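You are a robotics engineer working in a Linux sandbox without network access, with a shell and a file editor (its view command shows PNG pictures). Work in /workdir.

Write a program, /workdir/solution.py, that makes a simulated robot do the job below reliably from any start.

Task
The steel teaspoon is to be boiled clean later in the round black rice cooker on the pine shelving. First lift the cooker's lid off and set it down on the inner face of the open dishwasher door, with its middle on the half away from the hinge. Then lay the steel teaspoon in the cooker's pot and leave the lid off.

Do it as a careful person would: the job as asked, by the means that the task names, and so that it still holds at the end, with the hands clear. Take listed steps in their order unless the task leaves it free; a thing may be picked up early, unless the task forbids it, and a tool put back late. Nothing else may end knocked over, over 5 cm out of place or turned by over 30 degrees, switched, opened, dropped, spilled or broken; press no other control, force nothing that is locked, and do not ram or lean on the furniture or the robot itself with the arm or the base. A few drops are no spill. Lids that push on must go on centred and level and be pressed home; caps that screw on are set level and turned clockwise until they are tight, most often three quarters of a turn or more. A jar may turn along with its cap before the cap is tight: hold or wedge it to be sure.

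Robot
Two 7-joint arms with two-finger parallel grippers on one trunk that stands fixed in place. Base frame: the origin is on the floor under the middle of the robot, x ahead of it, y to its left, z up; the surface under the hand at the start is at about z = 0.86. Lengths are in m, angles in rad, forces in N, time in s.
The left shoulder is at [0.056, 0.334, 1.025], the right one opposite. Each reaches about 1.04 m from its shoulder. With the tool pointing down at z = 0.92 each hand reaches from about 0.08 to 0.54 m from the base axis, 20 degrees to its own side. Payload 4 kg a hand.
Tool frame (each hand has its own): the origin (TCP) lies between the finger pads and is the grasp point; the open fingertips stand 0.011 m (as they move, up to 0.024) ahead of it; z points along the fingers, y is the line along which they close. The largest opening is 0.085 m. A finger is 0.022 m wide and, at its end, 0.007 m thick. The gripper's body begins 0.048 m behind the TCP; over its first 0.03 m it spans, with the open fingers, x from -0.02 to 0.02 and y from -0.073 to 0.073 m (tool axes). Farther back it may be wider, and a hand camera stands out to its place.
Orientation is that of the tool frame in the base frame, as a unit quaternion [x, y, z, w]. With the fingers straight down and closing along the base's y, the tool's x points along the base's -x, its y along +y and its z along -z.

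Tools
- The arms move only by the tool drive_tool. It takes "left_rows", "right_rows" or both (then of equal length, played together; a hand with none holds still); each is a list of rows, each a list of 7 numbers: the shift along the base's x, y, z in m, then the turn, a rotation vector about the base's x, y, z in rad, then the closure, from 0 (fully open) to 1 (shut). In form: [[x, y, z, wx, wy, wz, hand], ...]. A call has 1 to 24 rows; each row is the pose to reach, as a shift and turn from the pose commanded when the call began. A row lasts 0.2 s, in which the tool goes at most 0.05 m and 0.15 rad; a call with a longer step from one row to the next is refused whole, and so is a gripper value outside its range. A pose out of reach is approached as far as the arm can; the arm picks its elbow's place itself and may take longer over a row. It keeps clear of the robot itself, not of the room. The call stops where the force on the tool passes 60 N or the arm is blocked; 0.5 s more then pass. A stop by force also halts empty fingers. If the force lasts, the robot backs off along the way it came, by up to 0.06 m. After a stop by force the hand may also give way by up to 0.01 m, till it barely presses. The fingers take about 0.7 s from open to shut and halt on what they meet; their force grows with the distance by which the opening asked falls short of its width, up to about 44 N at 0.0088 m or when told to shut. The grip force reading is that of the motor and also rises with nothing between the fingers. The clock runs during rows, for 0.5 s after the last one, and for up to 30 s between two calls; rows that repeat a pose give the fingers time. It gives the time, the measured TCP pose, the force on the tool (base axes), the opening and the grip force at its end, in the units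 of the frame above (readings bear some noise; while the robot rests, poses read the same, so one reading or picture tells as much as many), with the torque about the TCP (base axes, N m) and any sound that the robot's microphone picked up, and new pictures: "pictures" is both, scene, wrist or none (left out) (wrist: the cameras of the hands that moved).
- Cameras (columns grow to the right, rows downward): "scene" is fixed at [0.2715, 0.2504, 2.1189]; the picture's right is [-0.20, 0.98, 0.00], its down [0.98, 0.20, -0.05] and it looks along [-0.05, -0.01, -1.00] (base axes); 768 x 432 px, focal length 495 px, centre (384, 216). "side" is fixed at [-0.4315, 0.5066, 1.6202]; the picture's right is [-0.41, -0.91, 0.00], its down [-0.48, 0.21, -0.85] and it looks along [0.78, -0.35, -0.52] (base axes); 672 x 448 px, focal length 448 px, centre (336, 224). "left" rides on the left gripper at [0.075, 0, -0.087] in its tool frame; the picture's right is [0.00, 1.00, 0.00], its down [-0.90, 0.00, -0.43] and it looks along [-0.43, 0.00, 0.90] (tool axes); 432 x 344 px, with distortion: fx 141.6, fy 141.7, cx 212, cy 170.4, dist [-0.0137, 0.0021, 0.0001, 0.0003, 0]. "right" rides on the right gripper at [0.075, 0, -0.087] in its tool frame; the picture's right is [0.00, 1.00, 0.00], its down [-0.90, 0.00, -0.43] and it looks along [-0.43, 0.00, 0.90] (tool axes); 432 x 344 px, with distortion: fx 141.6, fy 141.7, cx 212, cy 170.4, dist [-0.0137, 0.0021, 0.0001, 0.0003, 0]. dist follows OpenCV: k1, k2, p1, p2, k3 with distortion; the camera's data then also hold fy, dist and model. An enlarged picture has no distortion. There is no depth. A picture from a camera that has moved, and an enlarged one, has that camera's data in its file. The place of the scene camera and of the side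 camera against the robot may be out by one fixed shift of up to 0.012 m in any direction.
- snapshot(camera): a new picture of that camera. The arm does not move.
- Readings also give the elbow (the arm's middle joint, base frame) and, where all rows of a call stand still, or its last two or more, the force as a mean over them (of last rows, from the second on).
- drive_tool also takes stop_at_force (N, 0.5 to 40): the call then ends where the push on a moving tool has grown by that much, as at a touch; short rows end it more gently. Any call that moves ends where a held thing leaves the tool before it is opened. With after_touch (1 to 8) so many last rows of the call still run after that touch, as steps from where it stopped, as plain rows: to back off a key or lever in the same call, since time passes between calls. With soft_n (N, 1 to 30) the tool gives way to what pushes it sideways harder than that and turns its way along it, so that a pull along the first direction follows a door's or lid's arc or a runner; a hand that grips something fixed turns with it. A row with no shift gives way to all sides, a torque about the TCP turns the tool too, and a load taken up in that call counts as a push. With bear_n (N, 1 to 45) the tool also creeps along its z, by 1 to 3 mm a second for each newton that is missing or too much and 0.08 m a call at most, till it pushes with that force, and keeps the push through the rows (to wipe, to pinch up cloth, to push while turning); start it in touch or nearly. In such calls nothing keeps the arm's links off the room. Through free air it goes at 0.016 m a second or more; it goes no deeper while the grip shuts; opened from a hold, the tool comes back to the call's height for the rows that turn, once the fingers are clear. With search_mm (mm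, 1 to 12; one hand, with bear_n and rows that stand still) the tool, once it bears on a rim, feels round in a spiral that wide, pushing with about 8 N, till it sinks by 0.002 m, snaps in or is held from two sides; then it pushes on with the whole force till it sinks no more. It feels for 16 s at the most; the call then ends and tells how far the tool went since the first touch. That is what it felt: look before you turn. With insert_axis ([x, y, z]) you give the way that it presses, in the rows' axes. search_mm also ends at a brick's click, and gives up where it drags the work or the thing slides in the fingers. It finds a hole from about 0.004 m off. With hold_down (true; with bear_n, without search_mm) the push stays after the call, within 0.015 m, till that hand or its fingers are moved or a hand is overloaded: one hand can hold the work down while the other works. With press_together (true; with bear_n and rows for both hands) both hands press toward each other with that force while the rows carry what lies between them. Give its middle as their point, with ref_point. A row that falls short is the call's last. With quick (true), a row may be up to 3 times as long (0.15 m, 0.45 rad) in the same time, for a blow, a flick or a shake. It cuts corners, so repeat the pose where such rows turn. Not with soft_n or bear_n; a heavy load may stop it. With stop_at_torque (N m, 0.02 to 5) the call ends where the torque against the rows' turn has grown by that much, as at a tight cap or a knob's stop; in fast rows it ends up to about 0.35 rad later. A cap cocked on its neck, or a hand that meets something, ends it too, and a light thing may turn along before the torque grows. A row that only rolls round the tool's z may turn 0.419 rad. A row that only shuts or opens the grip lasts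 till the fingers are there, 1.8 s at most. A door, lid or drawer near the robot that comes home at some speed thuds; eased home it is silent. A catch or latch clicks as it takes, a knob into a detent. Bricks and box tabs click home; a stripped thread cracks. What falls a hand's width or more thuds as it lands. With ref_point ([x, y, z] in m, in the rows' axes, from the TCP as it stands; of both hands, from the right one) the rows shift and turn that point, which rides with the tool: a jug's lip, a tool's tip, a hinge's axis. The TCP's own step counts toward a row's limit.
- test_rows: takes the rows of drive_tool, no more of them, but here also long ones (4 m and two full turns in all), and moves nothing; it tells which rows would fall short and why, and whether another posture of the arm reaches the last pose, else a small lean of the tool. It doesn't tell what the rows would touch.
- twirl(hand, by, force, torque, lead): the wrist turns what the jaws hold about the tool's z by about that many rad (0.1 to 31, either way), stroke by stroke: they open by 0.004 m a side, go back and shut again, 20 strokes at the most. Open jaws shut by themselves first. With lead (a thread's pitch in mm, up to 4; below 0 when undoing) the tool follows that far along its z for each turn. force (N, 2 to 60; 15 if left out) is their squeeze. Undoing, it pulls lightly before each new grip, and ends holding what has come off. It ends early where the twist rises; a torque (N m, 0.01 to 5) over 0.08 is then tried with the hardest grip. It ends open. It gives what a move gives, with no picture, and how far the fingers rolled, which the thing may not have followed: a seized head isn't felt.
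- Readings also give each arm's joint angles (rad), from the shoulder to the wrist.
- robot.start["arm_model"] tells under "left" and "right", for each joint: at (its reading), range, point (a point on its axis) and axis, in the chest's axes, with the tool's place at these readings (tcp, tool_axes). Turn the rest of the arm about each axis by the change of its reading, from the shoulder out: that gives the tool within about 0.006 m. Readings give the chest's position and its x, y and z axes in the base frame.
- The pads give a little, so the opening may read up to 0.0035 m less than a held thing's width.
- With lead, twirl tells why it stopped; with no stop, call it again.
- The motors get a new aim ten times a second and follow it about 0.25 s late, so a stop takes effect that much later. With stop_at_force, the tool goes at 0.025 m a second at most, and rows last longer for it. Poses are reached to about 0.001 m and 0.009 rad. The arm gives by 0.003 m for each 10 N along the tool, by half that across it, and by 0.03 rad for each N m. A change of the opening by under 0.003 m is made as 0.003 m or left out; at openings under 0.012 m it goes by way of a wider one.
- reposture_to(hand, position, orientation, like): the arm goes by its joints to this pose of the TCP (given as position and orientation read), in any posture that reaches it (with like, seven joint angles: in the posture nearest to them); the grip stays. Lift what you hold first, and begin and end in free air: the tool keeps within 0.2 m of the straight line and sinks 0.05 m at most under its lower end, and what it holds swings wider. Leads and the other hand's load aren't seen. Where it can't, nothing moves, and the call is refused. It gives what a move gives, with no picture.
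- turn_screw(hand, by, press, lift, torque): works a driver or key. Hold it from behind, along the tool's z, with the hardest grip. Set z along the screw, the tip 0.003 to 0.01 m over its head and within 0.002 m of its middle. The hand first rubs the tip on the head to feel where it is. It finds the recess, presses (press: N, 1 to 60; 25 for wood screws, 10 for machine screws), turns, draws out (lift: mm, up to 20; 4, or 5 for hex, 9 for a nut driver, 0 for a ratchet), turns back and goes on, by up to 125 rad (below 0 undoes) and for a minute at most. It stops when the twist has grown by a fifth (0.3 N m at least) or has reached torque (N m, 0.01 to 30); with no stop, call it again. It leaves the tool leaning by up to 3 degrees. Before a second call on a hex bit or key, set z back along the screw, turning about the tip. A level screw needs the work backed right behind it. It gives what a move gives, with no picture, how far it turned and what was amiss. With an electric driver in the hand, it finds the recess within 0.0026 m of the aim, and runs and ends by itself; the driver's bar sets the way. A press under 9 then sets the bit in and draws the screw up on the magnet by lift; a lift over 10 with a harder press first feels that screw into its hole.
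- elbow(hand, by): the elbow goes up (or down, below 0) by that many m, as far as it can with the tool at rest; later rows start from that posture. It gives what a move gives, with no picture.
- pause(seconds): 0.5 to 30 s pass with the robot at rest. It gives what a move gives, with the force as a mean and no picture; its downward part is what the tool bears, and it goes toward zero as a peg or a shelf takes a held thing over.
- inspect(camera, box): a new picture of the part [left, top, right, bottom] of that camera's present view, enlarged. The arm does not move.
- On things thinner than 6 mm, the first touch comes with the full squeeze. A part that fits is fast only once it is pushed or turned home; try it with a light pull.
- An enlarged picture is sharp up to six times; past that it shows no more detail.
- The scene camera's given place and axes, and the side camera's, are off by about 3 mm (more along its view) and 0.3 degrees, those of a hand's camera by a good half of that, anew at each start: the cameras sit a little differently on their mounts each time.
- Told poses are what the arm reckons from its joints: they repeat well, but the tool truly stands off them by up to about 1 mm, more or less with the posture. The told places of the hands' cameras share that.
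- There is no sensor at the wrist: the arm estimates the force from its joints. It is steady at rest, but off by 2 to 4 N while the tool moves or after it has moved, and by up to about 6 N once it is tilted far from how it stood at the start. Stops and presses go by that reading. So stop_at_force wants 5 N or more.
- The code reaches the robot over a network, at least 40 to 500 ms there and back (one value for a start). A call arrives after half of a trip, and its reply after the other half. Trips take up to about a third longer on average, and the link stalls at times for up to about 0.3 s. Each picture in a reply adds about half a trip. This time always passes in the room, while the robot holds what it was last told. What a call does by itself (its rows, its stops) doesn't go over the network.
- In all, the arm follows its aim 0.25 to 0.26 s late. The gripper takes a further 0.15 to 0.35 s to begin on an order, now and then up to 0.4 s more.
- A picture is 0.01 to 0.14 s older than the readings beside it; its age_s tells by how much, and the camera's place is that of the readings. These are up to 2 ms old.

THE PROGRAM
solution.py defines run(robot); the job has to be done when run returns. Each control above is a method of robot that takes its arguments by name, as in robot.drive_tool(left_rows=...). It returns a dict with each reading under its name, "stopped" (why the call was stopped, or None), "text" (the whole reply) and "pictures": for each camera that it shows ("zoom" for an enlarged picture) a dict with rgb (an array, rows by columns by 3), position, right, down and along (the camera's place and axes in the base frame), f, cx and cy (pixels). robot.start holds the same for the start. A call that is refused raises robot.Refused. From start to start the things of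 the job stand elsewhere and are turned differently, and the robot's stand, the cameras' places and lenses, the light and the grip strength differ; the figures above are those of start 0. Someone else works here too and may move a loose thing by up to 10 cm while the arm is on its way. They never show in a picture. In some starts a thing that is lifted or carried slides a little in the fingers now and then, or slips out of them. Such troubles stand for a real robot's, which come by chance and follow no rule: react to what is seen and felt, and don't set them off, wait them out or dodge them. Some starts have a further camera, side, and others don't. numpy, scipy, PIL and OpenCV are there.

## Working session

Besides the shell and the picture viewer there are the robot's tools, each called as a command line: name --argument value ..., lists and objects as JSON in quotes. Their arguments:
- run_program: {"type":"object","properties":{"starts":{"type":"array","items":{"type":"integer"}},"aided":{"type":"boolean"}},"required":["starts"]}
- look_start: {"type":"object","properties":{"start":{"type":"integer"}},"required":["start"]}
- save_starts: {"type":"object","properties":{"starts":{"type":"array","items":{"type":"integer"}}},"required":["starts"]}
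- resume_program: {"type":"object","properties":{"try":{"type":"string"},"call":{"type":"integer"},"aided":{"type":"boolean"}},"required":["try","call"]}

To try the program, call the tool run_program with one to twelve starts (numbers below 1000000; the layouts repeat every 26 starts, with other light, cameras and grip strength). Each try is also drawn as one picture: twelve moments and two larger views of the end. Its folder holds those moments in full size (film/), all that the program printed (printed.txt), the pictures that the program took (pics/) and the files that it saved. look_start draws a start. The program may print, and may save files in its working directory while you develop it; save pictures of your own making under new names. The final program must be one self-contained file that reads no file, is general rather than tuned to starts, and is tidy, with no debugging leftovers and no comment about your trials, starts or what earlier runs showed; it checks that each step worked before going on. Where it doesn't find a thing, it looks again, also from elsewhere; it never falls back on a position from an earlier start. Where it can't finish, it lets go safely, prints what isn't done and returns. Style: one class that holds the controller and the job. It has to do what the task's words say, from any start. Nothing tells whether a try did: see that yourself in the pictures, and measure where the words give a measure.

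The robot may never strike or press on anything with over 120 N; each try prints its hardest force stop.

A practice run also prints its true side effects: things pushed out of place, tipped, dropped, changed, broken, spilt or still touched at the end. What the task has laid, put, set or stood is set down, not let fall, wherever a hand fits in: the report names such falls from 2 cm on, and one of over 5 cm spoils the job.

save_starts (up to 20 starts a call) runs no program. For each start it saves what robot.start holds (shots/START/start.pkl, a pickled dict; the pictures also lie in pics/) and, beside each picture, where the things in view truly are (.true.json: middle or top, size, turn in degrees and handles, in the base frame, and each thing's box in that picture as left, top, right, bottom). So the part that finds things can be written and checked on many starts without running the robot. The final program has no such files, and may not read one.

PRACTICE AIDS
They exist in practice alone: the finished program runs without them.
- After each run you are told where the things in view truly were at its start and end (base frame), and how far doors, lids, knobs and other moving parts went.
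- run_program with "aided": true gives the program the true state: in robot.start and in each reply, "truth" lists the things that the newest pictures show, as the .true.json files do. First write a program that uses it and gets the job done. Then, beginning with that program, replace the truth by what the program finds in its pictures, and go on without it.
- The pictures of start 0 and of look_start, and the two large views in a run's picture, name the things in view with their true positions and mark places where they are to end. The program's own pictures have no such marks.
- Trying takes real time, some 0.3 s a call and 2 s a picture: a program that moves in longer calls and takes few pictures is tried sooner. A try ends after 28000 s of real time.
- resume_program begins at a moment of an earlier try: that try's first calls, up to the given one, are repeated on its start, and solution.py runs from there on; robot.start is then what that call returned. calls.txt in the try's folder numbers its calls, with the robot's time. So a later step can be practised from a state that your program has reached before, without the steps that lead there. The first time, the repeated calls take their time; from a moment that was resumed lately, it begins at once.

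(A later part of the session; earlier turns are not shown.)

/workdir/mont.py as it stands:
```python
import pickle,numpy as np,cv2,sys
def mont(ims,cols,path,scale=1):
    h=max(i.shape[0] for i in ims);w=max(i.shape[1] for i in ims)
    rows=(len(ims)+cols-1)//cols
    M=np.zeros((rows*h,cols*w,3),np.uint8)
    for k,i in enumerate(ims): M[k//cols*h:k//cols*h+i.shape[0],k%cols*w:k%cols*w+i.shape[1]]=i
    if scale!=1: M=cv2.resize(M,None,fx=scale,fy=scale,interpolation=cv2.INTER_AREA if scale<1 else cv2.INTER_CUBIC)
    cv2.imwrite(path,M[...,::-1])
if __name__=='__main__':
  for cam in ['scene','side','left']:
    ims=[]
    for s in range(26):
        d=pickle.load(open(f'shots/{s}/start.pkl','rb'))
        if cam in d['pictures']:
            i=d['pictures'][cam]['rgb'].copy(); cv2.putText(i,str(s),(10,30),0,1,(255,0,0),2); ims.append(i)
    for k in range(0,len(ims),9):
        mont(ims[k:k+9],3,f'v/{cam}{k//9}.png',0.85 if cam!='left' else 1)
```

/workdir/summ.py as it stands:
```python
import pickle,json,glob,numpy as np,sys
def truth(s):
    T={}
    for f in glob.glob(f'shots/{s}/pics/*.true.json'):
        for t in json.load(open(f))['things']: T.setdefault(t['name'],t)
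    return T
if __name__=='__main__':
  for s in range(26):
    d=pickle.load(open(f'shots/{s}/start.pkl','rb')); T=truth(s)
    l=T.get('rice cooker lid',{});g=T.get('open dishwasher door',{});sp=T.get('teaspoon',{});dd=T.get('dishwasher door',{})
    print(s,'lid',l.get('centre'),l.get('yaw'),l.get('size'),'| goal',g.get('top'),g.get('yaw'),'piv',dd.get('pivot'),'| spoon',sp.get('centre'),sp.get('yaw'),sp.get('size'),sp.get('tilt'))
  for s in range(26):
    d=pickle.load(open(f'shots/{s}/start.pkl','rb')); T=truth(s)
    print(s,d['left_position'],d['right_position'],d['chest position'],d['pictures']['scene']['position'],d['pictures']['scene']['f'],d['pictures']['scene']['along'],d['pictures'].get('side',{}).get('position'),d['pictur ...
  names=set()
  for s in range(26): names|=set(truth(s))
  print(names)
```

View /workdir/v/scene0.png

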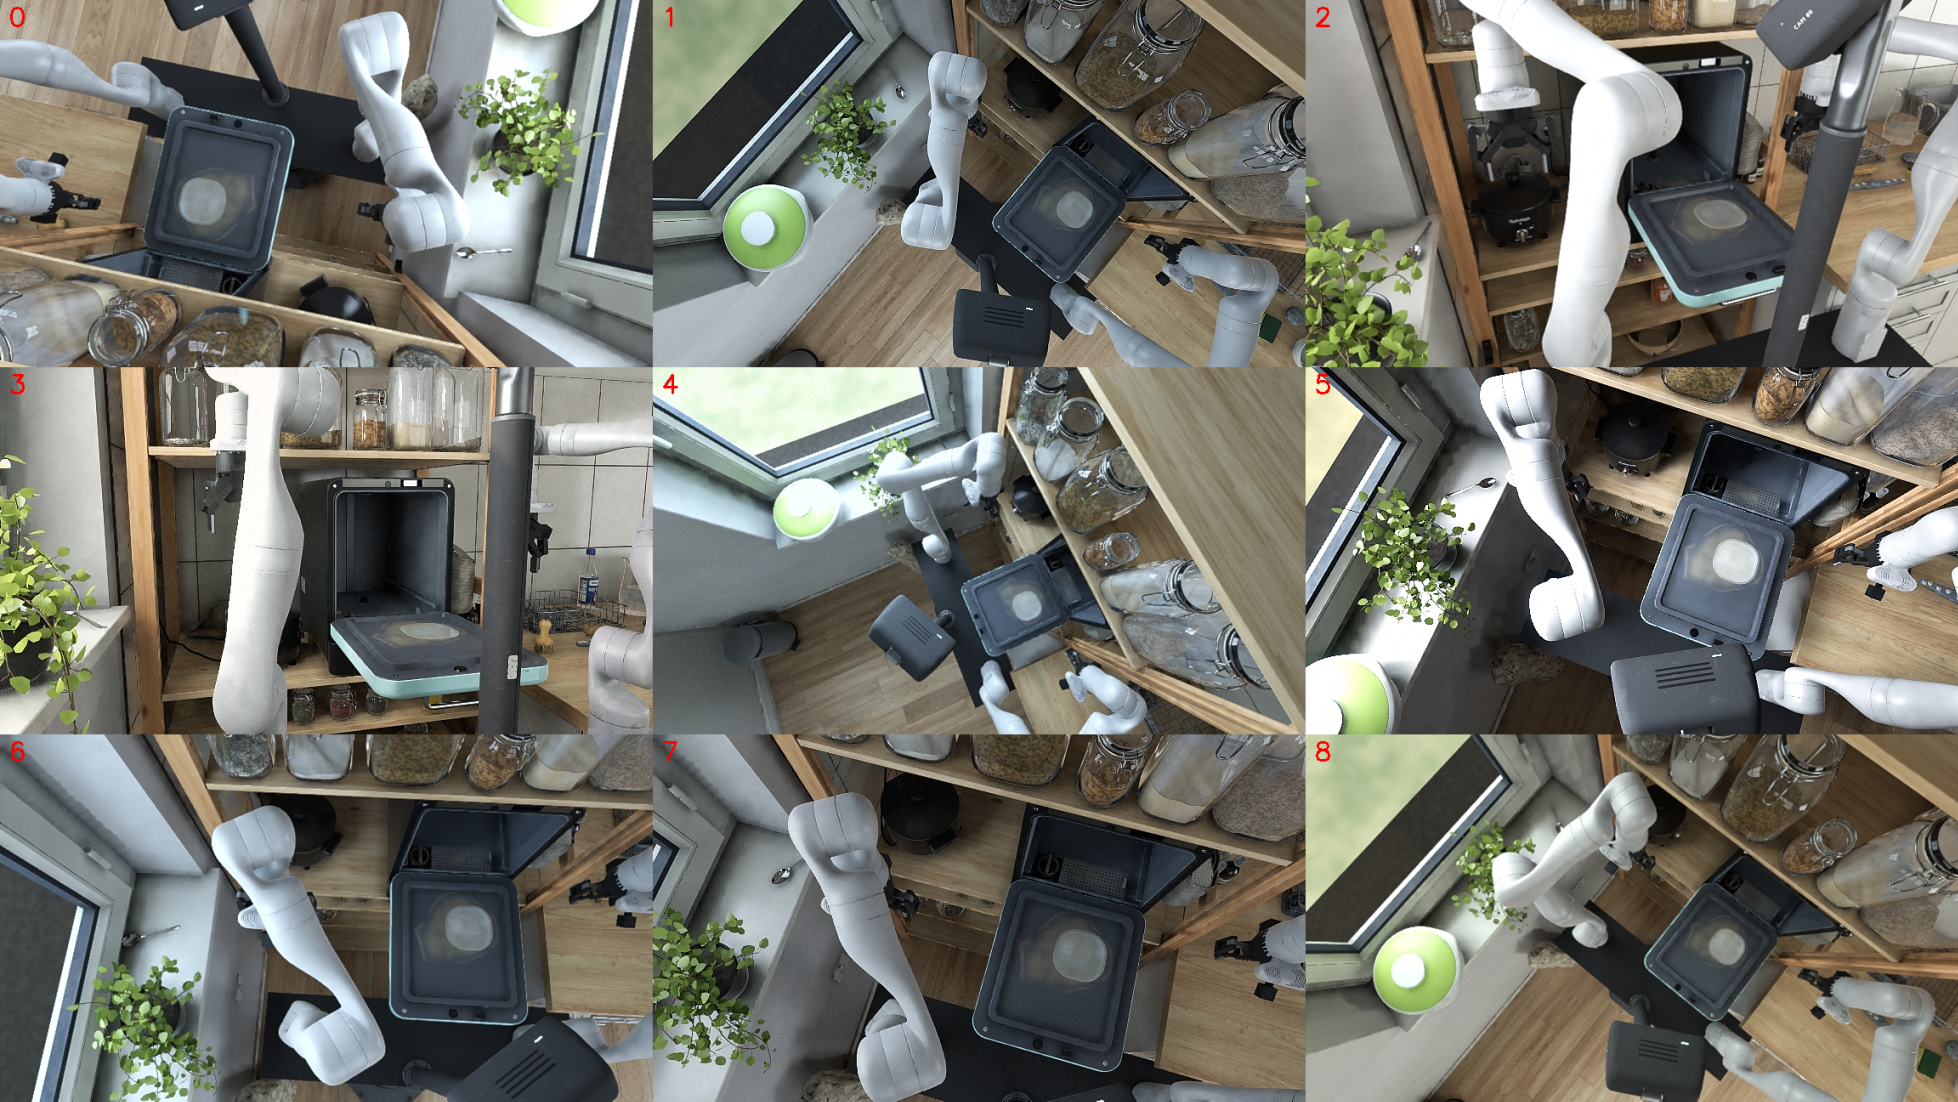

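View /workdir/v/side0.png

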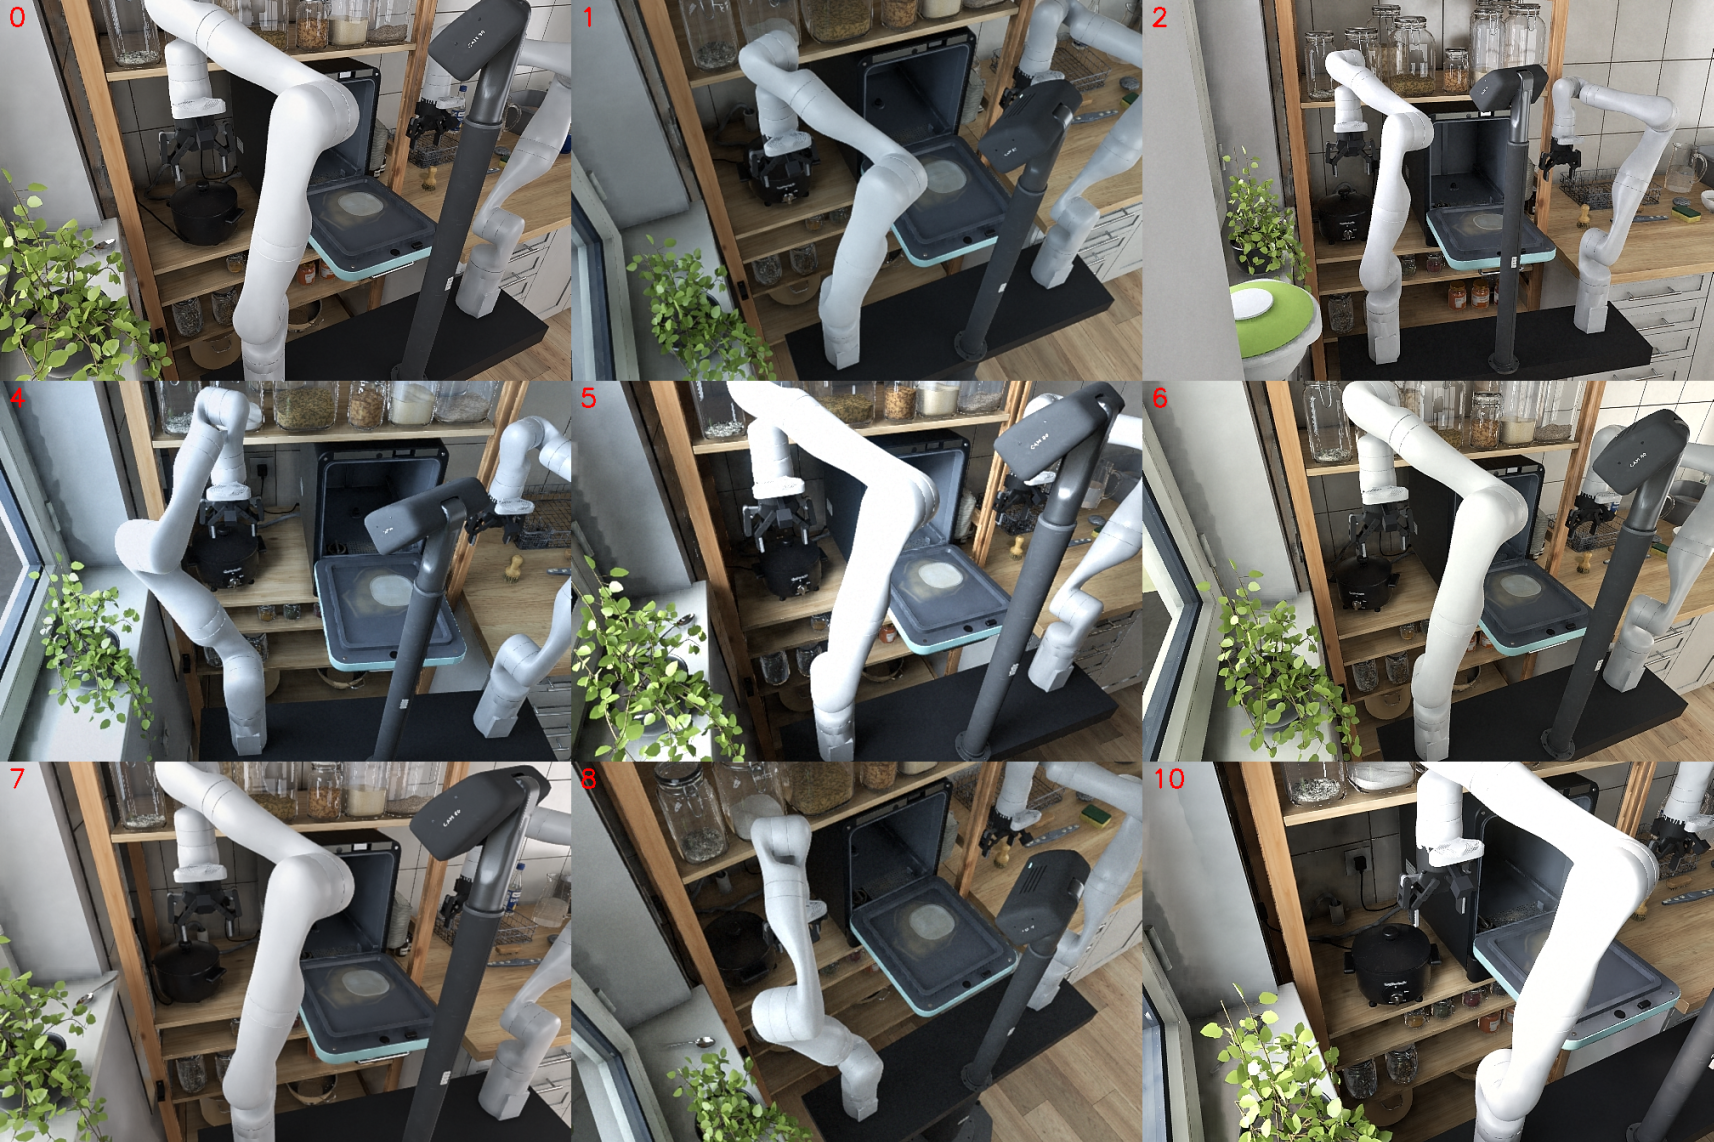

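View /workdir/v/left2.png

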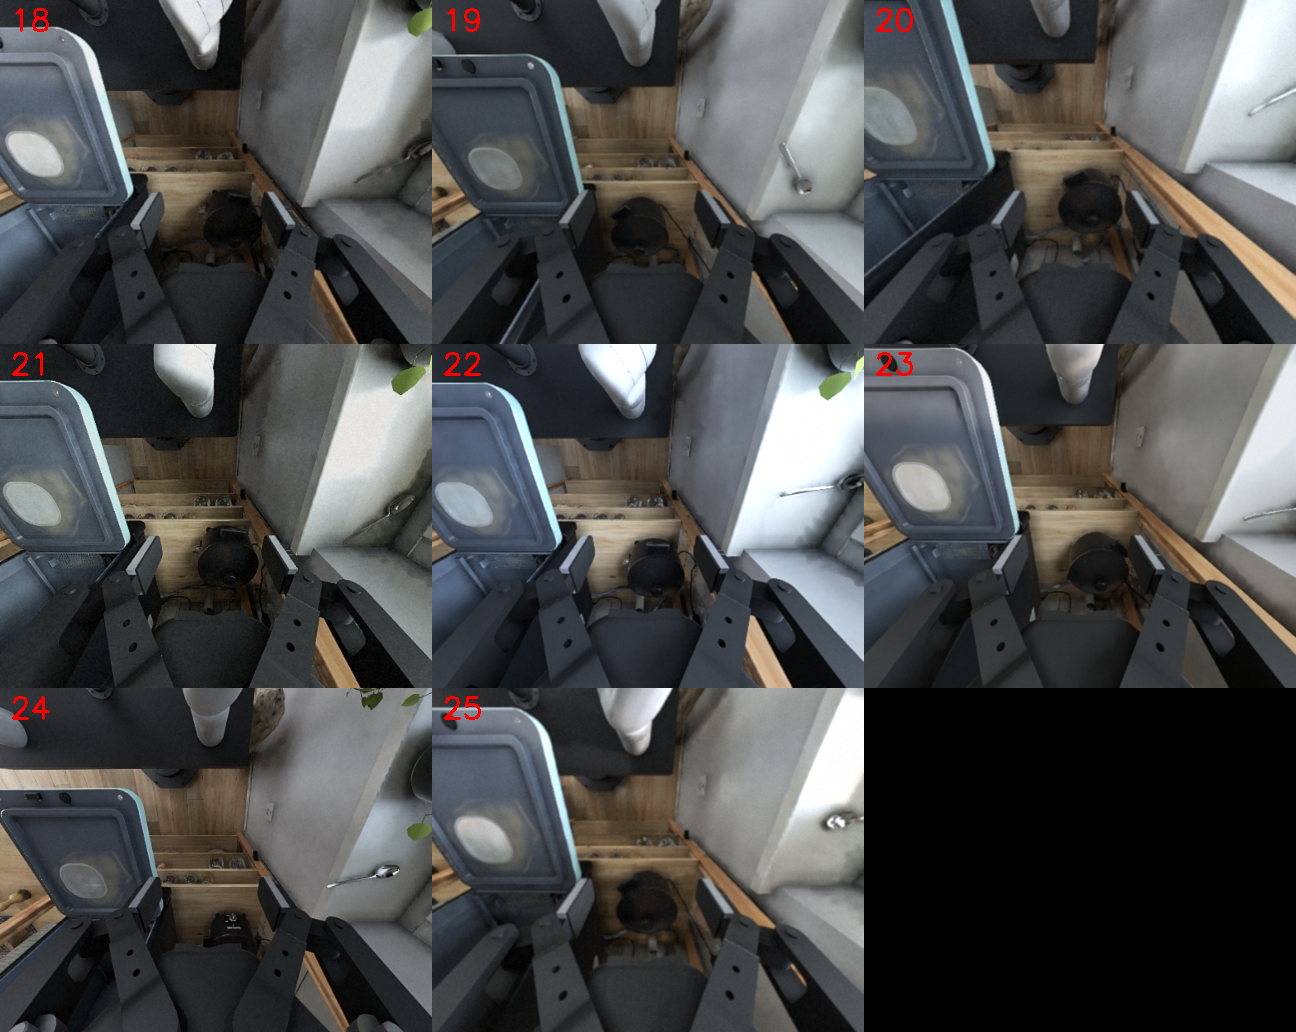

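```bash
cd /workdir; python3 -c "
from summ import *
for s in range(26):
    d=pickle.load(open(f'shots/{s}/start.pkl','rb')); T=truth(s)
    print(s,d['left_joint angles'],d['left_elbow'],d['left_orientation'],T.get('potted plant',{}).get('centre'),T.get('teaspoon',{}).get('handles'),T.get('teaspoon',{}).get('foot_top_z'))
seen=set()
for s in range(26):
    T=truth(s)
    for n in ['lid','rice cooker heat dial','water tank','tub light button','lentils jar','rice jar clip']:
        if n in T and n not in seen: seen.add(n); print(s,T[n])
"
```

```text
0 [-0.843, -0.213, -0.396, 1.365, -0.089, 1.97, -2.719] [-0.0049, 0.2662, 1.4361] [0.001, 1.0, -0.001, 0.001] [0.024, 0.609, 1.185] [[0.296, 0.659, 1.085]] [1.078, 1.092]
1 [-1.122, -0.227, -0.597, 1.349, -0.138, 1.979, -2.662] [0.0109, 0.2441, 1.434] [0.0, 1.0, 0.0, 0.0] [0.024, 0.609, 1.185] [[0.266, 0.694, 1.085]] [1.078, 1.092]
2 [-0.857, -0.223, -0.379, 1.374, -0.089, 1.976, -2.688] [-0.007, 0.262, 1.4351] [0.0, 1.0, 0.0, 0.0] [0.024, 0.609, 1.185] [[0.349, 0.585, 1.085]] [1.078, 1.092]
3 [-1.227, -0.152, -0.922, 1.274, -0.131, 1.958, -2.878] [0.0289, 0.2679, 1.4399] [0.001, 1.0, 0.0, 0.0] None [[0.292, 0.607, 1.085]] [1.078, 1.092]
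4 [1.55, -0.363, 0.953, 1.321, 0.326, 2.018, 2.656] [0.0649, 0.4751, 1.4201] [0.0, 1.0, 0.0, -0.001] None [[0.277, 0.724, 1.085]] [1.078, 1.092]
5 [-1.37, -0.271, -0.724, 1.342, -0.195, 1.997, -2.559] [0.03, 0.217, 1.4288] [-0.001, 1.0, 0.0, 0.0] [0.024, 0.609, 1.185] [[0.236, 0.662, 1.085]] [1.078, 1.092]
6 [-1.133, -0.215, -0.574, 1.271, -0.131, 2.051, -2.634] [0.015, 0.2479, 1.435] [0.0, 1.0, 0.0, 0.0] [0.024, 0.609, 1.185] [[0.252, 0.688, 1.085]] [1.078, 1.092]
7 [-1.166, -0.251, -0.562, 1.365, -0.147, 1.988, -2.583] [0.0109, 0.2331, 1.4311] [0.0, 1.0, 0.0, 0.0] [0.024, 0.659, 1.185] [[0.357, 0.636, 1.085]] [1.078, 1.092]
8 [1.51, -0.353, 0.941, 1.323, 0.314, 2.012, 2.681] [0.0589, 0.4709, 1.421] [0.001, 1.0, 0.0, 0.0] None [[0.303, 0.678, 1.085]] [1.078, 1.092]
9 [1.47, -0.342, 0.93, 1.325, 0.302, 2.009, 2.705] [0.0539, 0.4671, 1.423] [0.001, 1.0, 0.0, 0.0] None [[0.244, 0.667, 1.085]] [1.078, 1.092]
10 [-1.307, -0.208, -0.855, 1.3, -0.169, 1.972, -2.745] [0.0289, 0.244, 1.436] [0.0, 1.0, 0.0, 0.0] None [[0.294, 0.755, 1.085]] [1.078, 1.092]
11 [1.101, -0.37, 0.447, 1.445, 0.175, 2.028, 2.538] [-0.0019, 0.466, 1.4181] [0.0, 1.0, 0.0, 0.0] None [[0.259, 0.677, 1.085]] [1.078, 1.092]
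12 [1.618, -0.382, 0.969, 1.312, 0.349, 2.026, 2.616] [0.0751, 0.482, 1.4171] [0.0, 1.0, -0.001, 0.0] None [[0.326, 0.609, 1.085]] [1.078, 1.092]
13 [-1.29, -0.284, -0.574, 1.377, -0.169, 2.002, -2.48] [0.0199, 0.2151, 1.4278] [0.0, 1.0, 0.0, 0.0] [0.074, 0.659, 1.185] [[0.4, 0.731, 1.085]] [1.078, 1.092]
14 [-0.941, -0.208, -0.49, 1.353, -0.106, 1.97, -2.724] [0.0021, 0.2611, 1.4361] [0.0, 1.0, 0.0, 0.0] [0.024, 0.609, 1.185] [[0.238, 0.629, 1.085]] [1.078, 1.092]
15 [-1.628, -0.314, -0.925, 1.302, -0.279, 2.018, -2.538] [0.0599, 0.1949, 1.4229] [0.0, 1.0, 0.0, 0.0] None [[0.281, 0.589, 1.084]] [1.075, 1.094]
16 [0.852, -0.148, 0.689, 1.306, 0.101, 1.946, 3.011] [0.027, 0.378, 1.442] [-0.001, 1.0, 0.0, 0.001] None [[0.336, 0.726, 1.085]] [1.078, 1.092]
17 [1.477, -0.346, 0.932, 1.326, 0.305, 2.009, 2.7] [0.0551, 0.468, 1.4221] [0.0, 1.0, 0.0, 0.0] None [[0.287, 0.724, 1.085]] [1.078, 1.092]
18 [-0.757, -0.159, -0.457, 1.323, -0.079, 1.96, -2.866] [0.006, 0.2871, 1.44] [0.0, 1.0, -0.002, -0.001] None [[0.329, 0.697, 1.085]] [1.078, 1.092]
19 [-0.867, -0.152, -0.572, 1.312, -0.089, 1.957, -2.875] [0.012, 0.2829, 1.44] [0.0, 1.0, 0.0, -0.001] [0.074, 0.659, 1.185] [[0.326, 0.637, 1.085]] [1.074, 1.097]
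20 [1.011, 0.155, 1.511, 1.168, -0.164, 1.958, -2.705] [0.1071, 0.276, 1.44] [-0.001, 1.0, 0.002, 0.0] None [[0.285, 0.729, 1.085]] [1.078, 1.092]
21 [-1.382, -0.274, -0.723, 1.346, -0.197, 1.998, -2.545] [0.031, 0.215, 1.4291] [0.0, 1.0, 0.0, 0.0] [0.024, 0.609, 1.185] [[0.351, 0.691, 1.085]] [1.078, 1.092]
22 [-0.822, -0.199, -0.414, 1.356, -0.086, 1.967, -2.759] [-0.0031, 0.2711, 1.4372] [0.0, 1.0, 0.0, 0.0] [0.024, 0.609, 1.185] [[0.265, 0.678, 1.085]] [1.078, 1.092]
23 [-1.726, -0.346, -1.009, 1.274, -0.318, 2.03, -2.545] [0.0752, 0.183, 1.4189] [-0.001, 1.0, 0.004, 0.0] None [[0.353, 0.724, 1.085]] [1.078, 1.092]
24 [1.466, -0.3, 0.976, 1.311, 0.272, 1.99, 2.744] [0.056, 0.4499, 1.4281] [0.0, 1.0, 0.0, 0.0] [0.174, 0.659, 1.185] [[0.419, 0.64, 1.084]] [1.075, 1.095]
25 [1.332, -0.37, 0.826, 1.358, 0.3, 2.023, 2.735] [0.0321, 0.476, 1.419] [0.0, 1.0, -0.001, 0.0] None [[0.253, 0.763, 1.085]] [1.078, 1.092]
1 {'name': 'lid', 'centre': [0.48, -0.172, 0.812], 'size': [0.045, 0.045, 0.015], 'yaw': 0.0, 'tilt': 0, 'foot_top_z': [0.804, 0.819]}
3 {'name': 'lentils jar', 'centre': [0.533, 0.152, 1.526], 'size': [0.15, 0.15, 0.225], 'yaw': -88.0, 'tilt': 0, 'foot_top_z': [1.414, 1.639], 'box': [328, 0, 403, 98]}
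5 {'name': 'water tank', 'centre': [0.527, -0.049, 0.905], 'handles': [[0.435, -0.049, 0.94]], 'moves': 'slides', 'axis': [-1.0, 0.0, 0.0], 'now': 0.0, 'shut_open': [0.0, 0.2], 'box': [417, 227, 444, 238]}
5 {'name': 'tub light button', 'centre': [0.479, -0.034, 1.336], 'handles': [[0.477, -0.034, 1.336]], 'moves': 'slides', 'axis': [1.0, 0.0, 0.0], 'now': -0.0, 'shut_open': [0.0, 0.002], 'box': [400, 78, 407, 85]}
6 {'name': 'rice jar clip', 'centre': [0.45, 0.442, 1.582], 'handles': [[0.447, 0.442, 1.552]], 'moves': 'turns', 'axis': [0.0, 1.0, 0.0], 'pivot': [0.456, 0.442, 1.612], 'now': -0.0, 'shut_open': [0.0, 80.0], 'box': [206, 0, 223, 32]}
10 {'name': 'rice cooker heat dial', 'centre': [0.447, 0.385, 0.912], 'handles': [[0.448, 0.385, 0.912]], 'moves': 'turns', 'axis': [-0.95, 0.3, 0.0], 'pivot': [0.457, 0.382, 0.912], 'now': 210.0, 'shut_open': [210.0, 0.0], 'box': [291, 269, 307, 288]}
```

```bash
cd /workdir; cat > geo.py <<'E'
import numpy as np,cv2,pickle
from summ import truth
from mont import mont
def load(s): return pickle.load(open(f'shots/{s}/start.pkl','rb'))
def offset(s): return np.array(truth(s%26)['open dishwasher door']['top'])-[0.205,-0.049,1.008]
def project(p,P):
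    d=np.asarray(P,float)-p['position']
    z=d@p['along']; x=d@p['right']/z; y=d@p['down']/z
    if 'dist' in p and p['dist'] is not None:
        k1,k2,p1,p2,k3=p['dist']; r=x*x+y*y; g=1+k1*r+k2*r*r+k3*r**3
        x,y=x*g+2*p1*x*y+p2*(r+2*x*x),y*g+p1*(r+2*y*y)+2*p2*x*y
    u=p['cx']+p['f']*x; v=p['cy']+p.get('fy',p['f'])*y
    u=np.where(z>0,u,-1e4)
    return np.stack([u,v],-1)
def plane(p,o,a,b,w,h,res,half=0.5):
    j,i=np.meshgrid(np.arange(w),np.arange(h))
    P=np.array(o)+j[...,None]*res*np.array(a)+i[...,None]*res*np.array(b)
    uv=(project(p,P)-half).astype(np.float32)
    return cv2.remap(p['rgb'],uv[...,0],uv[...,1],cv2.INTER_CUBIC)
def grid(im,a0,da,b0,db,step=0.05):
    im=im.copy();h,w=im.shape[:2];ov=im.copy()
    for k in range(-60,60):
        u=int(round((k*step-a0)/da))
        if 0<=u<w: cv2.line(ov,(u,0),(u,h),(0,255,255),1); 
        v=int(round((k*step-b0)/db))
        if 0<=v<h: cv2.line(ov,(0,v),(w,v),(0,255,255),1)
    im=cv2.addWeighted(im,0.75,ov,0.25,0)
    for k in range(-60,60,2):
        u=int(round((k*step-a0)/da));v=int(round((k*step-b0)/db))
        if 0<=u<w: cv2.putText(im,'%.2f'%(k*step),(u,12),0,0.4,(255,0,0),1)
        if 0<=v<h: cv2.putText(im,'%.2f'%(k*step),(0,v),0,0.4,(255,0,0),1)
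    return im
E
python3 -c "
from geo import *
r=0.0015
ims=[]
for s,cam,z in [(0,'scene',1.078),(6,'scene',1.078),(14,'scene',1.008),(7,'scene',0.86)]:
    p=load(s)['pictures'][cam];o=offset(s)
    ims.append(grid(plane(p,o+[0.75,1.0,z],[0,-1,0],[-1,0,0],880,560,r),1.0,-r,0.75,-r))
mont(ims,2,'v/a.png')
"
```

```text
(no output)
```

View /workdir/v/a.png

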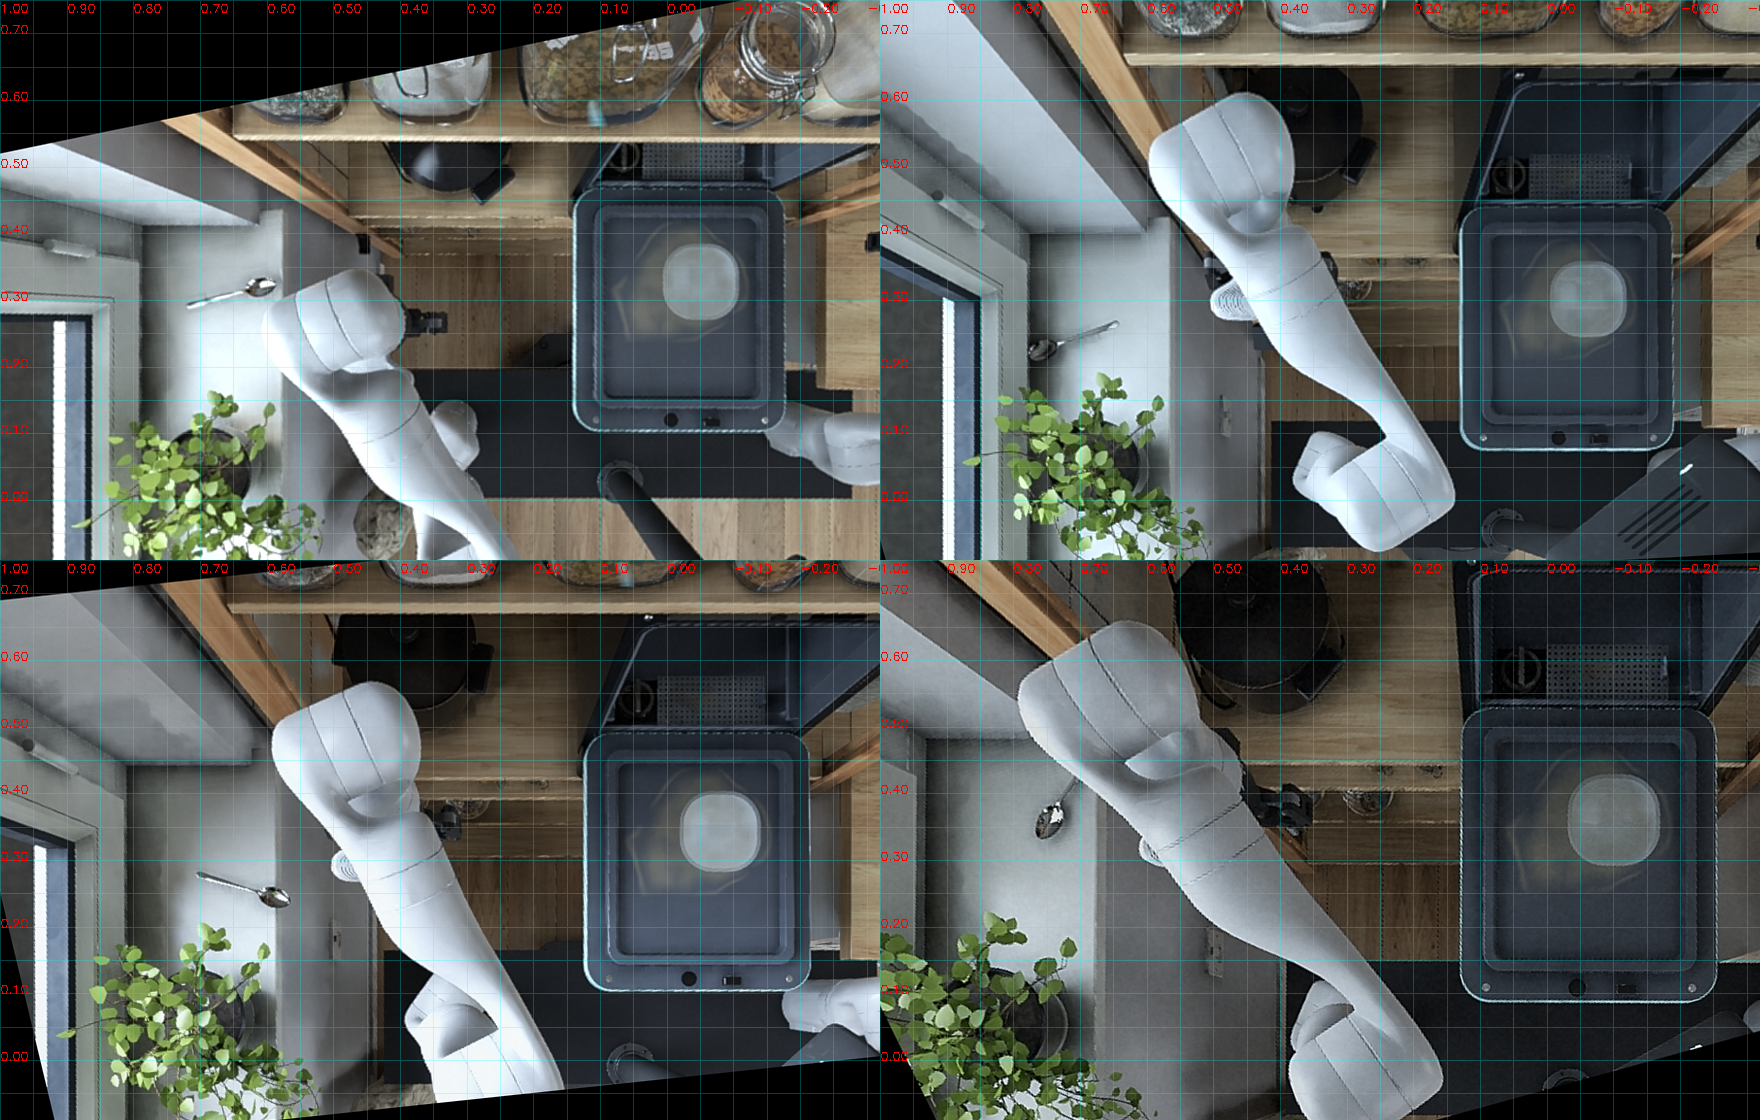

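```bash
cd /workdir; python3 -c "
from geo import *
r=0.0015
ims=[]
for s,cam,x in [(3,'scene',0.445),(4,'side',0.445)]:
    p=load(s)['pictures'][cam];o=offset(s)
    ims.append(grid(plane(p,o+[x,0.8,1.65],[0,-1,0],[0,0,-1],780,600,r),0.8,-r,1.65,-r))
mont(ims,2,'v/a.png')
"
cat > kin.py <<'E'
import numpy as np,pickle
from scipy.spatial.transform import Rotation as Rot
d=pickle.load(open('/workdir/shots/0/start.pkl','rb'));M=d['arm_model']['left'];C=np.array(d['chest position'])
AT=np.array(M['at']);PT=np.array(M['point'])+C;AX=np.array(M['axis']);RG=np.array(M['range'])
def fk(q):
    R=np.eye(3);t=np.zeros(3);pts=[];axs=[]
    for i in range(7):
        pts.append(R@PT[i]+t);axs.append(R@AX[i])
        Ri=Rot.from_rotvec(AX[i]/np.linalg.norm(AX[i])*(q[i]-AT[i])).as_matrix()
        t=t+R@(PT[i]-Ri@PT[i]);R=R@Ri
    return R@(np.array(M['tcp'])+C)+t,R@np.array(M['tool_axes']).T,np.array(pts),np.array(axs)
def ik(p,Rt,q0,n=100):
    q=np.array(q0,float)
    for _ in range(n):
        t,R,pts,axs=fk(q)
        e=np.r_[p-t,Rot.from_matrix(Rt@R.T).as_rotvec()*0.3]
        if np.linalg.norm(e)<1e-5:break
        J=np.vstack([np.cross(axs,t-pts).T,axs.T*0.3])
        dq=J.T@np.linalg.solve(J@J.T+1e-4*np.eye(6),e)
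        dq*=min(1,0.2/np.abs(dq).max())
        q=np.clip(q+dq,RG[:,0],RG[:,1])
    return q,np.linalg.norm(e)
def frame(heading,tilt,roll=0):
    return (Rot.from_euler('z',heading,degrees=True)*Rot.from_euler('y',-tilt,degrees=True)).as_matrix()@np.diag([1,-1,-1])@Rot.from_euler('z',roll,degrees=True).as_matrix()
if __name__=='__main__':
    np.set_printoptions(precision=3,suppress=True,linewidth=150)
    print(fk(np.zeros(7)))
    for p,h,t in [([0.576,0.324,1.033],0,45),([0.576,0.324,1.09],0,30),([0.835,0.42,1.033],5,30),([0.835,0.42,1.033],5,45),([0.33,0.3,1.12],0,45),([0.33,0.3,1.12],0,30),([0.205,-0.049,1.065],-68,45),([0.205,-0.049,1.065],-68,30),([0.3,0.7,1.085],56,0),([0.3,0.7,1.2],56,0),([0.6,0.35,0.91],0,0),([0.6,0.35,1.01],0,0),([0.6,0.35,1.01],0,20),([0.835,0.42,0.91],5,15),([0.835,0.42,1.01],5,25)]:
        q,e=ik(np.array(p),frame(h,t),[-np.radians(h),0.3,0,1.5,0,1,1.57]);print(p,h,t,q,round(e,4),fk(q)[2][[3,5]].ravel())
E
python3 kin.py
```

```text
(array([0.06 , 0.329, 2.069]), array([[-1., -0., -0.],
       [ 0., -1.,  0.],
       [-0.,  0.,  1.]]), array([[0.06 , 0.33 , 0.896],
       [0.06 , 0.335, 1.025],
       [0.06 , 0.342, 1.235],
       [0.06 , 0.335, 1.446],
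       [0.06 , 0.329, 1.654],
       [0.06 , 0.329, 1.76 ],
       [0.06 , 0.329, 1.927]]), array([[ 0.,  0., -1.],
       [ 0.,  1.,  0.],
       [-0., -0.,  1.],
       [ 0.,  1., -0.],
       [ 0.,  0.,  1.],
       [ 0.,  1., -0.],
       [-0.,  0.,  1.]]))
[0.576, 0.324, 1.033] 0 45 [ 0.285  0.109  0.297  2.12  -0.225  0.135  0.208] 0.0 [0.108 0.322 1.443 0.357 0.324 1.252]
[0.576, 0.324, 1.09] 0 30 [ 0.218  0.135  0.237  1.708 -0.051  0.779  0.036] 0.0 [0.118 0.323 1.442 0.421 0.324 1.358]
[0.835, 0.42, 1.033] 5 30 [-0.007  0.837  0.338  0.771 -0.337  1.046  0.177] 0.0 [0.374 0.338 1.305 0.681 0.407 1.301]
[0.835, 0.42, 1.033] 5 45 [ 0.036  0.684  0.315  1.23  -0.488  0.499  0.382] 0.0 [0.328 0.326 1.35  0.617 0.401 1.252]
[0.33, 0.3, 1.12] 0 45 [-0.315 -0.697 -0.182  2.283 -0.295  0.779  0.254] 0.0 [-0.199  0.251  1.347  0.111  0.3    1.339]
[0.33, 0.3, 1.12] 0 30 [-0.112 -0.492 -0.151  2.079 -0.059  1.026 -0.024] 0.0 [-0.139  0.313  1.395  0.175  0.3    1.388]
[0.205, -0.049, 1.065] -68 45 [ 0.966 -0.21  -0.2    2.282 -0.169  0.283  0.151] 0.0 [0.014 0.406 1.436 0.123 0.154 1.284]
[0.205, -0.049, 1.065] -68 30 [ 1.275 -0.105  0.056  2.034  0.033  0.689 -0.051] 0.0 [0.053 0.373 1.443 0.147 0.095 1.333]
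[0.3, 0.7, 1.085] 56 0 [-0.792  0.31   0.297  1.369 -0.09   1.476  0.107] 0.0 [0.148 0.427 1.425 0.3   0.7   1.395]
[0.3, 0.7, 1.2] 56 0 [-0.827  0.337  0.295  0.96  -0.1    1.857  0.101] 0.0 [0.151 0.437 1.421 0.3   0.7   1.51 ]
[0.6, 0.35, 0.91] 0 0 [ 0.145  0.668  0.325  1.375 -0.22   1.134  0.208] 0.0 [0.321 0.298 1.354 0.6   0.35  1.22 ]
[0.6, 0.35, 1.01] 0 0 [ 0.136  0.588  0.329  1.181 -0.183  1.401  0.172] 0.0 [0.294 0.304 1.374 0.6   0.35  1.32 ]
[0.6, 0.35, 1.01] 0 20 [ 0.174  0.351  0.309  1.621 -0.186  0.843  0.199] 0.0 [0.206 0.31  1.419 0.494 0.35  1.301]
[0.835, 0.42, 0.91] 5 15 [-0.069  1.16   0.323  0.365 -0.322  1.373  0.097] 0.0 [0.445 0.362 1.191 0.755 0.413 1.209]
[0.835, 0.42, 1.01] 5 25 [-0.03   0.924  0.332  0.623 -0.325  1.188  0.145] 0.0 [0.397 0.346 1.277 0.705 0.409 1.29 ]
```

View /workdir/v/a.png

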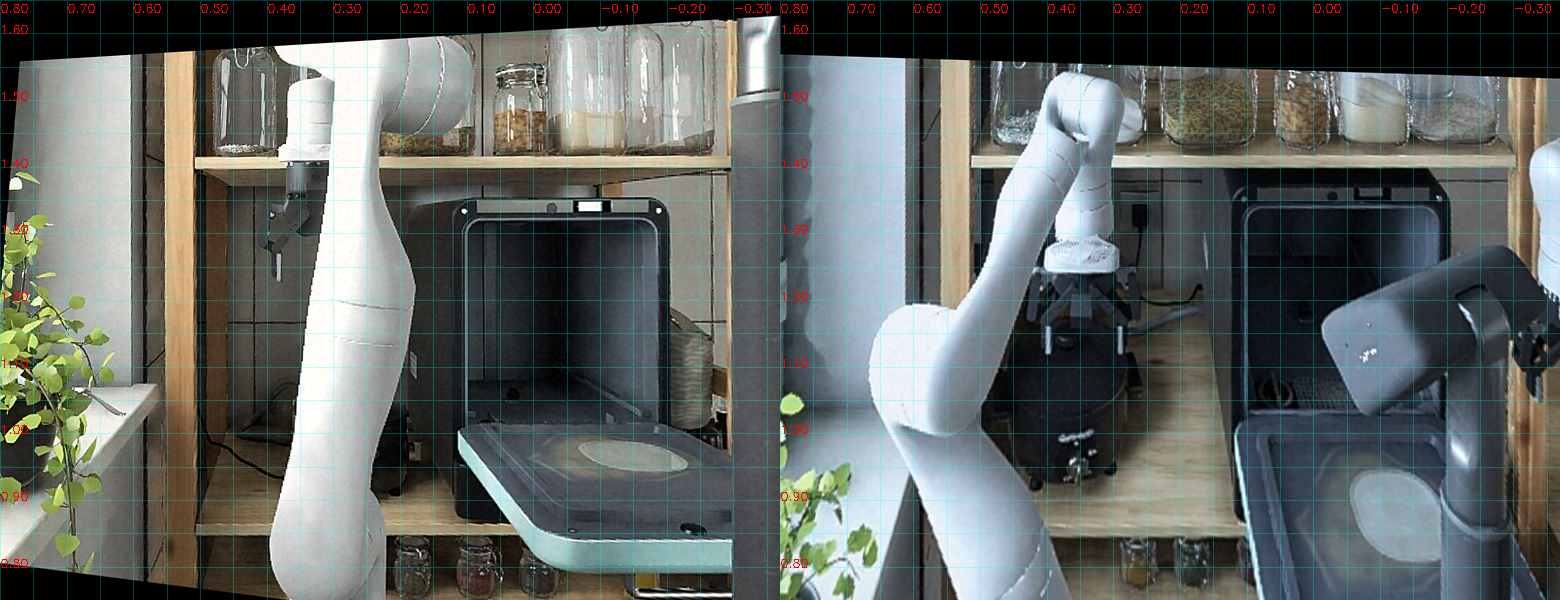

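```bash
cd /workdir; cat > base_dev.py <<'E'
import numpy as np, pickle, cv2
from scipy.spatial.transform import Rotation as Rot
np.set_printoptions(precision=4,suppress=True,linewidth=170)
def frame(heading,tilt,roll=0):
    return (Rot.from_euler('z',heading,degrees=True)*Rot.from_euler('y',-tilt,degrees=True)).as_matrix()@np.diag([1,-1,-1])@Rot.from_euler('z',roll,degrees=True).as_matrix()
class Dev:
    def __init__(s,robot):
        s.r=robot;s.st=robot.start;s.g=0.0;s.truth={};s.note(robot.start);s.n=0
    def note(s,r):
        t=r.get('truth')
        if t:
            for x in (t['things'] if isinstance(t,dict) else t): s.truth[x['name']]=x
        if 'left_position' in r: s.st=r
        return r
    @property
    def p(s): return np.array(s.st['left_position'])
    @property
    def R(s): return Rot.from_quat(s.st['left_orientation']).as_matrix()
    def show(s,tag):
        r=s.st;print(tag,'t',r['t'],'p',r['left_position'],'F',r['left_wrist_force'],'T',r['left_ft_torque'],'gap',r['left_finger_gap'],r['left_grip_force'],'q',r['left_joint angles'],'el',r['left_elbow'],r['stopped'])
    def move(s,p,R=None,g=None,step=0.04,**kw):
        R=s.R if R is None else R
        if g is not None: s.g=g
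        d=np.array(p)-s.p;w=Rot.from_matrix(R@s.R.T).as_rotvec()
        n=int(max(1,np.ceil(np.linalg.norm(d)/step),np.ceil(np.linalg.norm(w)/0.13)))
        m=min(n,24)
        rows=[[*map(float,d*k/n),*map(float,w*k/n),s.g] for k in range(1,m+1)]
        r=s.note(s.r.drive_tool(left_rows=rows,**kw));s.show('move')
        if n>m and not r['stopped']: return s.move(p,R,g,step,**kw)
        return r
    def grip(s,g):
        s.g=g;r=s.note(s.r.drive_tool(left_rows=[[0,0,0,0,0,0,g]]*3));s.show('grip');return r
    def repost(s,p,R,like):
        r=s.note(s.r.reposture_to(hand='left',position=[float(x) for x in p],orientation=[float(x) for x in Rot.from_matrix(R).as_quat()],like=like));s.show('repost');return r
    def snap(s,cam='left'):
        r=s.note(s.r.snapshot(camera=cam));return r['pictures'][cam]
    def zoom(s,P,half,cam='left'):
        if cam=='left':
            c=s.r.start['pictures']['left'] if 'left' in s.r.start.get('pictures',{}) else dict(f=141.6,cx=212,cy=170.4)
            d=s.R.T@(np.array(P)-s.p)-[0.075,0,-0.087];z=d@[-0.431,0,0.902];u=212+141.6*d[1]/z;v=170.4+141.6*(d@[-0.902,0,-0.431])/z;W,H=432,344;f=141.6
        else:
            c=s.r.start['pictures'][cam];d=np.array(P)-c['position'];z=d@c['along'];f=c['f'];u=c['cx']+f*(d@c['right'])/z;v=c['cy']+f*(d@c['down'])/z;H,W=c['rgb'].shape[:2]
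        h=half*f/z
        box=[int(max(0,u-h)),int(max(0,v-h)),int(min(W,u+h)),int(min(H,v+h))]
        r=s.note(s.r.inspect(camera=cam,box=box));p=r['pictures']['zoom'];print('zoom',box,p['rgb'].shape,{k:v for k,v in p.items() if k!='rgb'});return p
E
cat base_dev.py > solution.py; cat >> solution.py <<'E'
def run(robot):
    import os;print(os.getcwd(),os.listdir('.'))
    d=Dev(robot)
    L=np.array(d.truth['rice cooker lid']['handles'][0]);S=np.array(d.truth['teaspoon']['centre'])
    r=d.repost([0.28,0.33,1.24],frame(0,30),[0,-0.4,0,1.7,0,1.3,0]);print(r['text'])
    d.snap();d.zoom(L,0.15)
    r=robot.inspect(camera='left',box=[0,0,432,344]);print(r['text'],r.keys(),{k:(v if k!='rgb' else v.shape) for k,v in r['pictures']['zoom'].items()})
    d.zoom(d.p+[-0.05,0,0.1],0.2,'side')
    d.move([0.40,0.33,1.12],frame(0,45));d.snap();d.zoom(L,0.15)
    d.move(L+[-0.07,0,0.07],frame(0,40));d.snap();d.zoom(L,0.12);d.zoom(L,0.04)
    d.move([0.42,0.33,1.0],frame(0,60));d.zoom(L,0.12)
    d.move([0.30,0.33,1.2],frame(0,30))
    d.move([0.25,0.6,1.22],frame(45,15));d.snap();d.zoom(S,0.1)
    d.zoom(d.p+[-0.0,0,0.1],0.2,'side')
    d.zoom(L+[0,0,-0.07],0.16,'side')
E
```

```text
(no output)
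```

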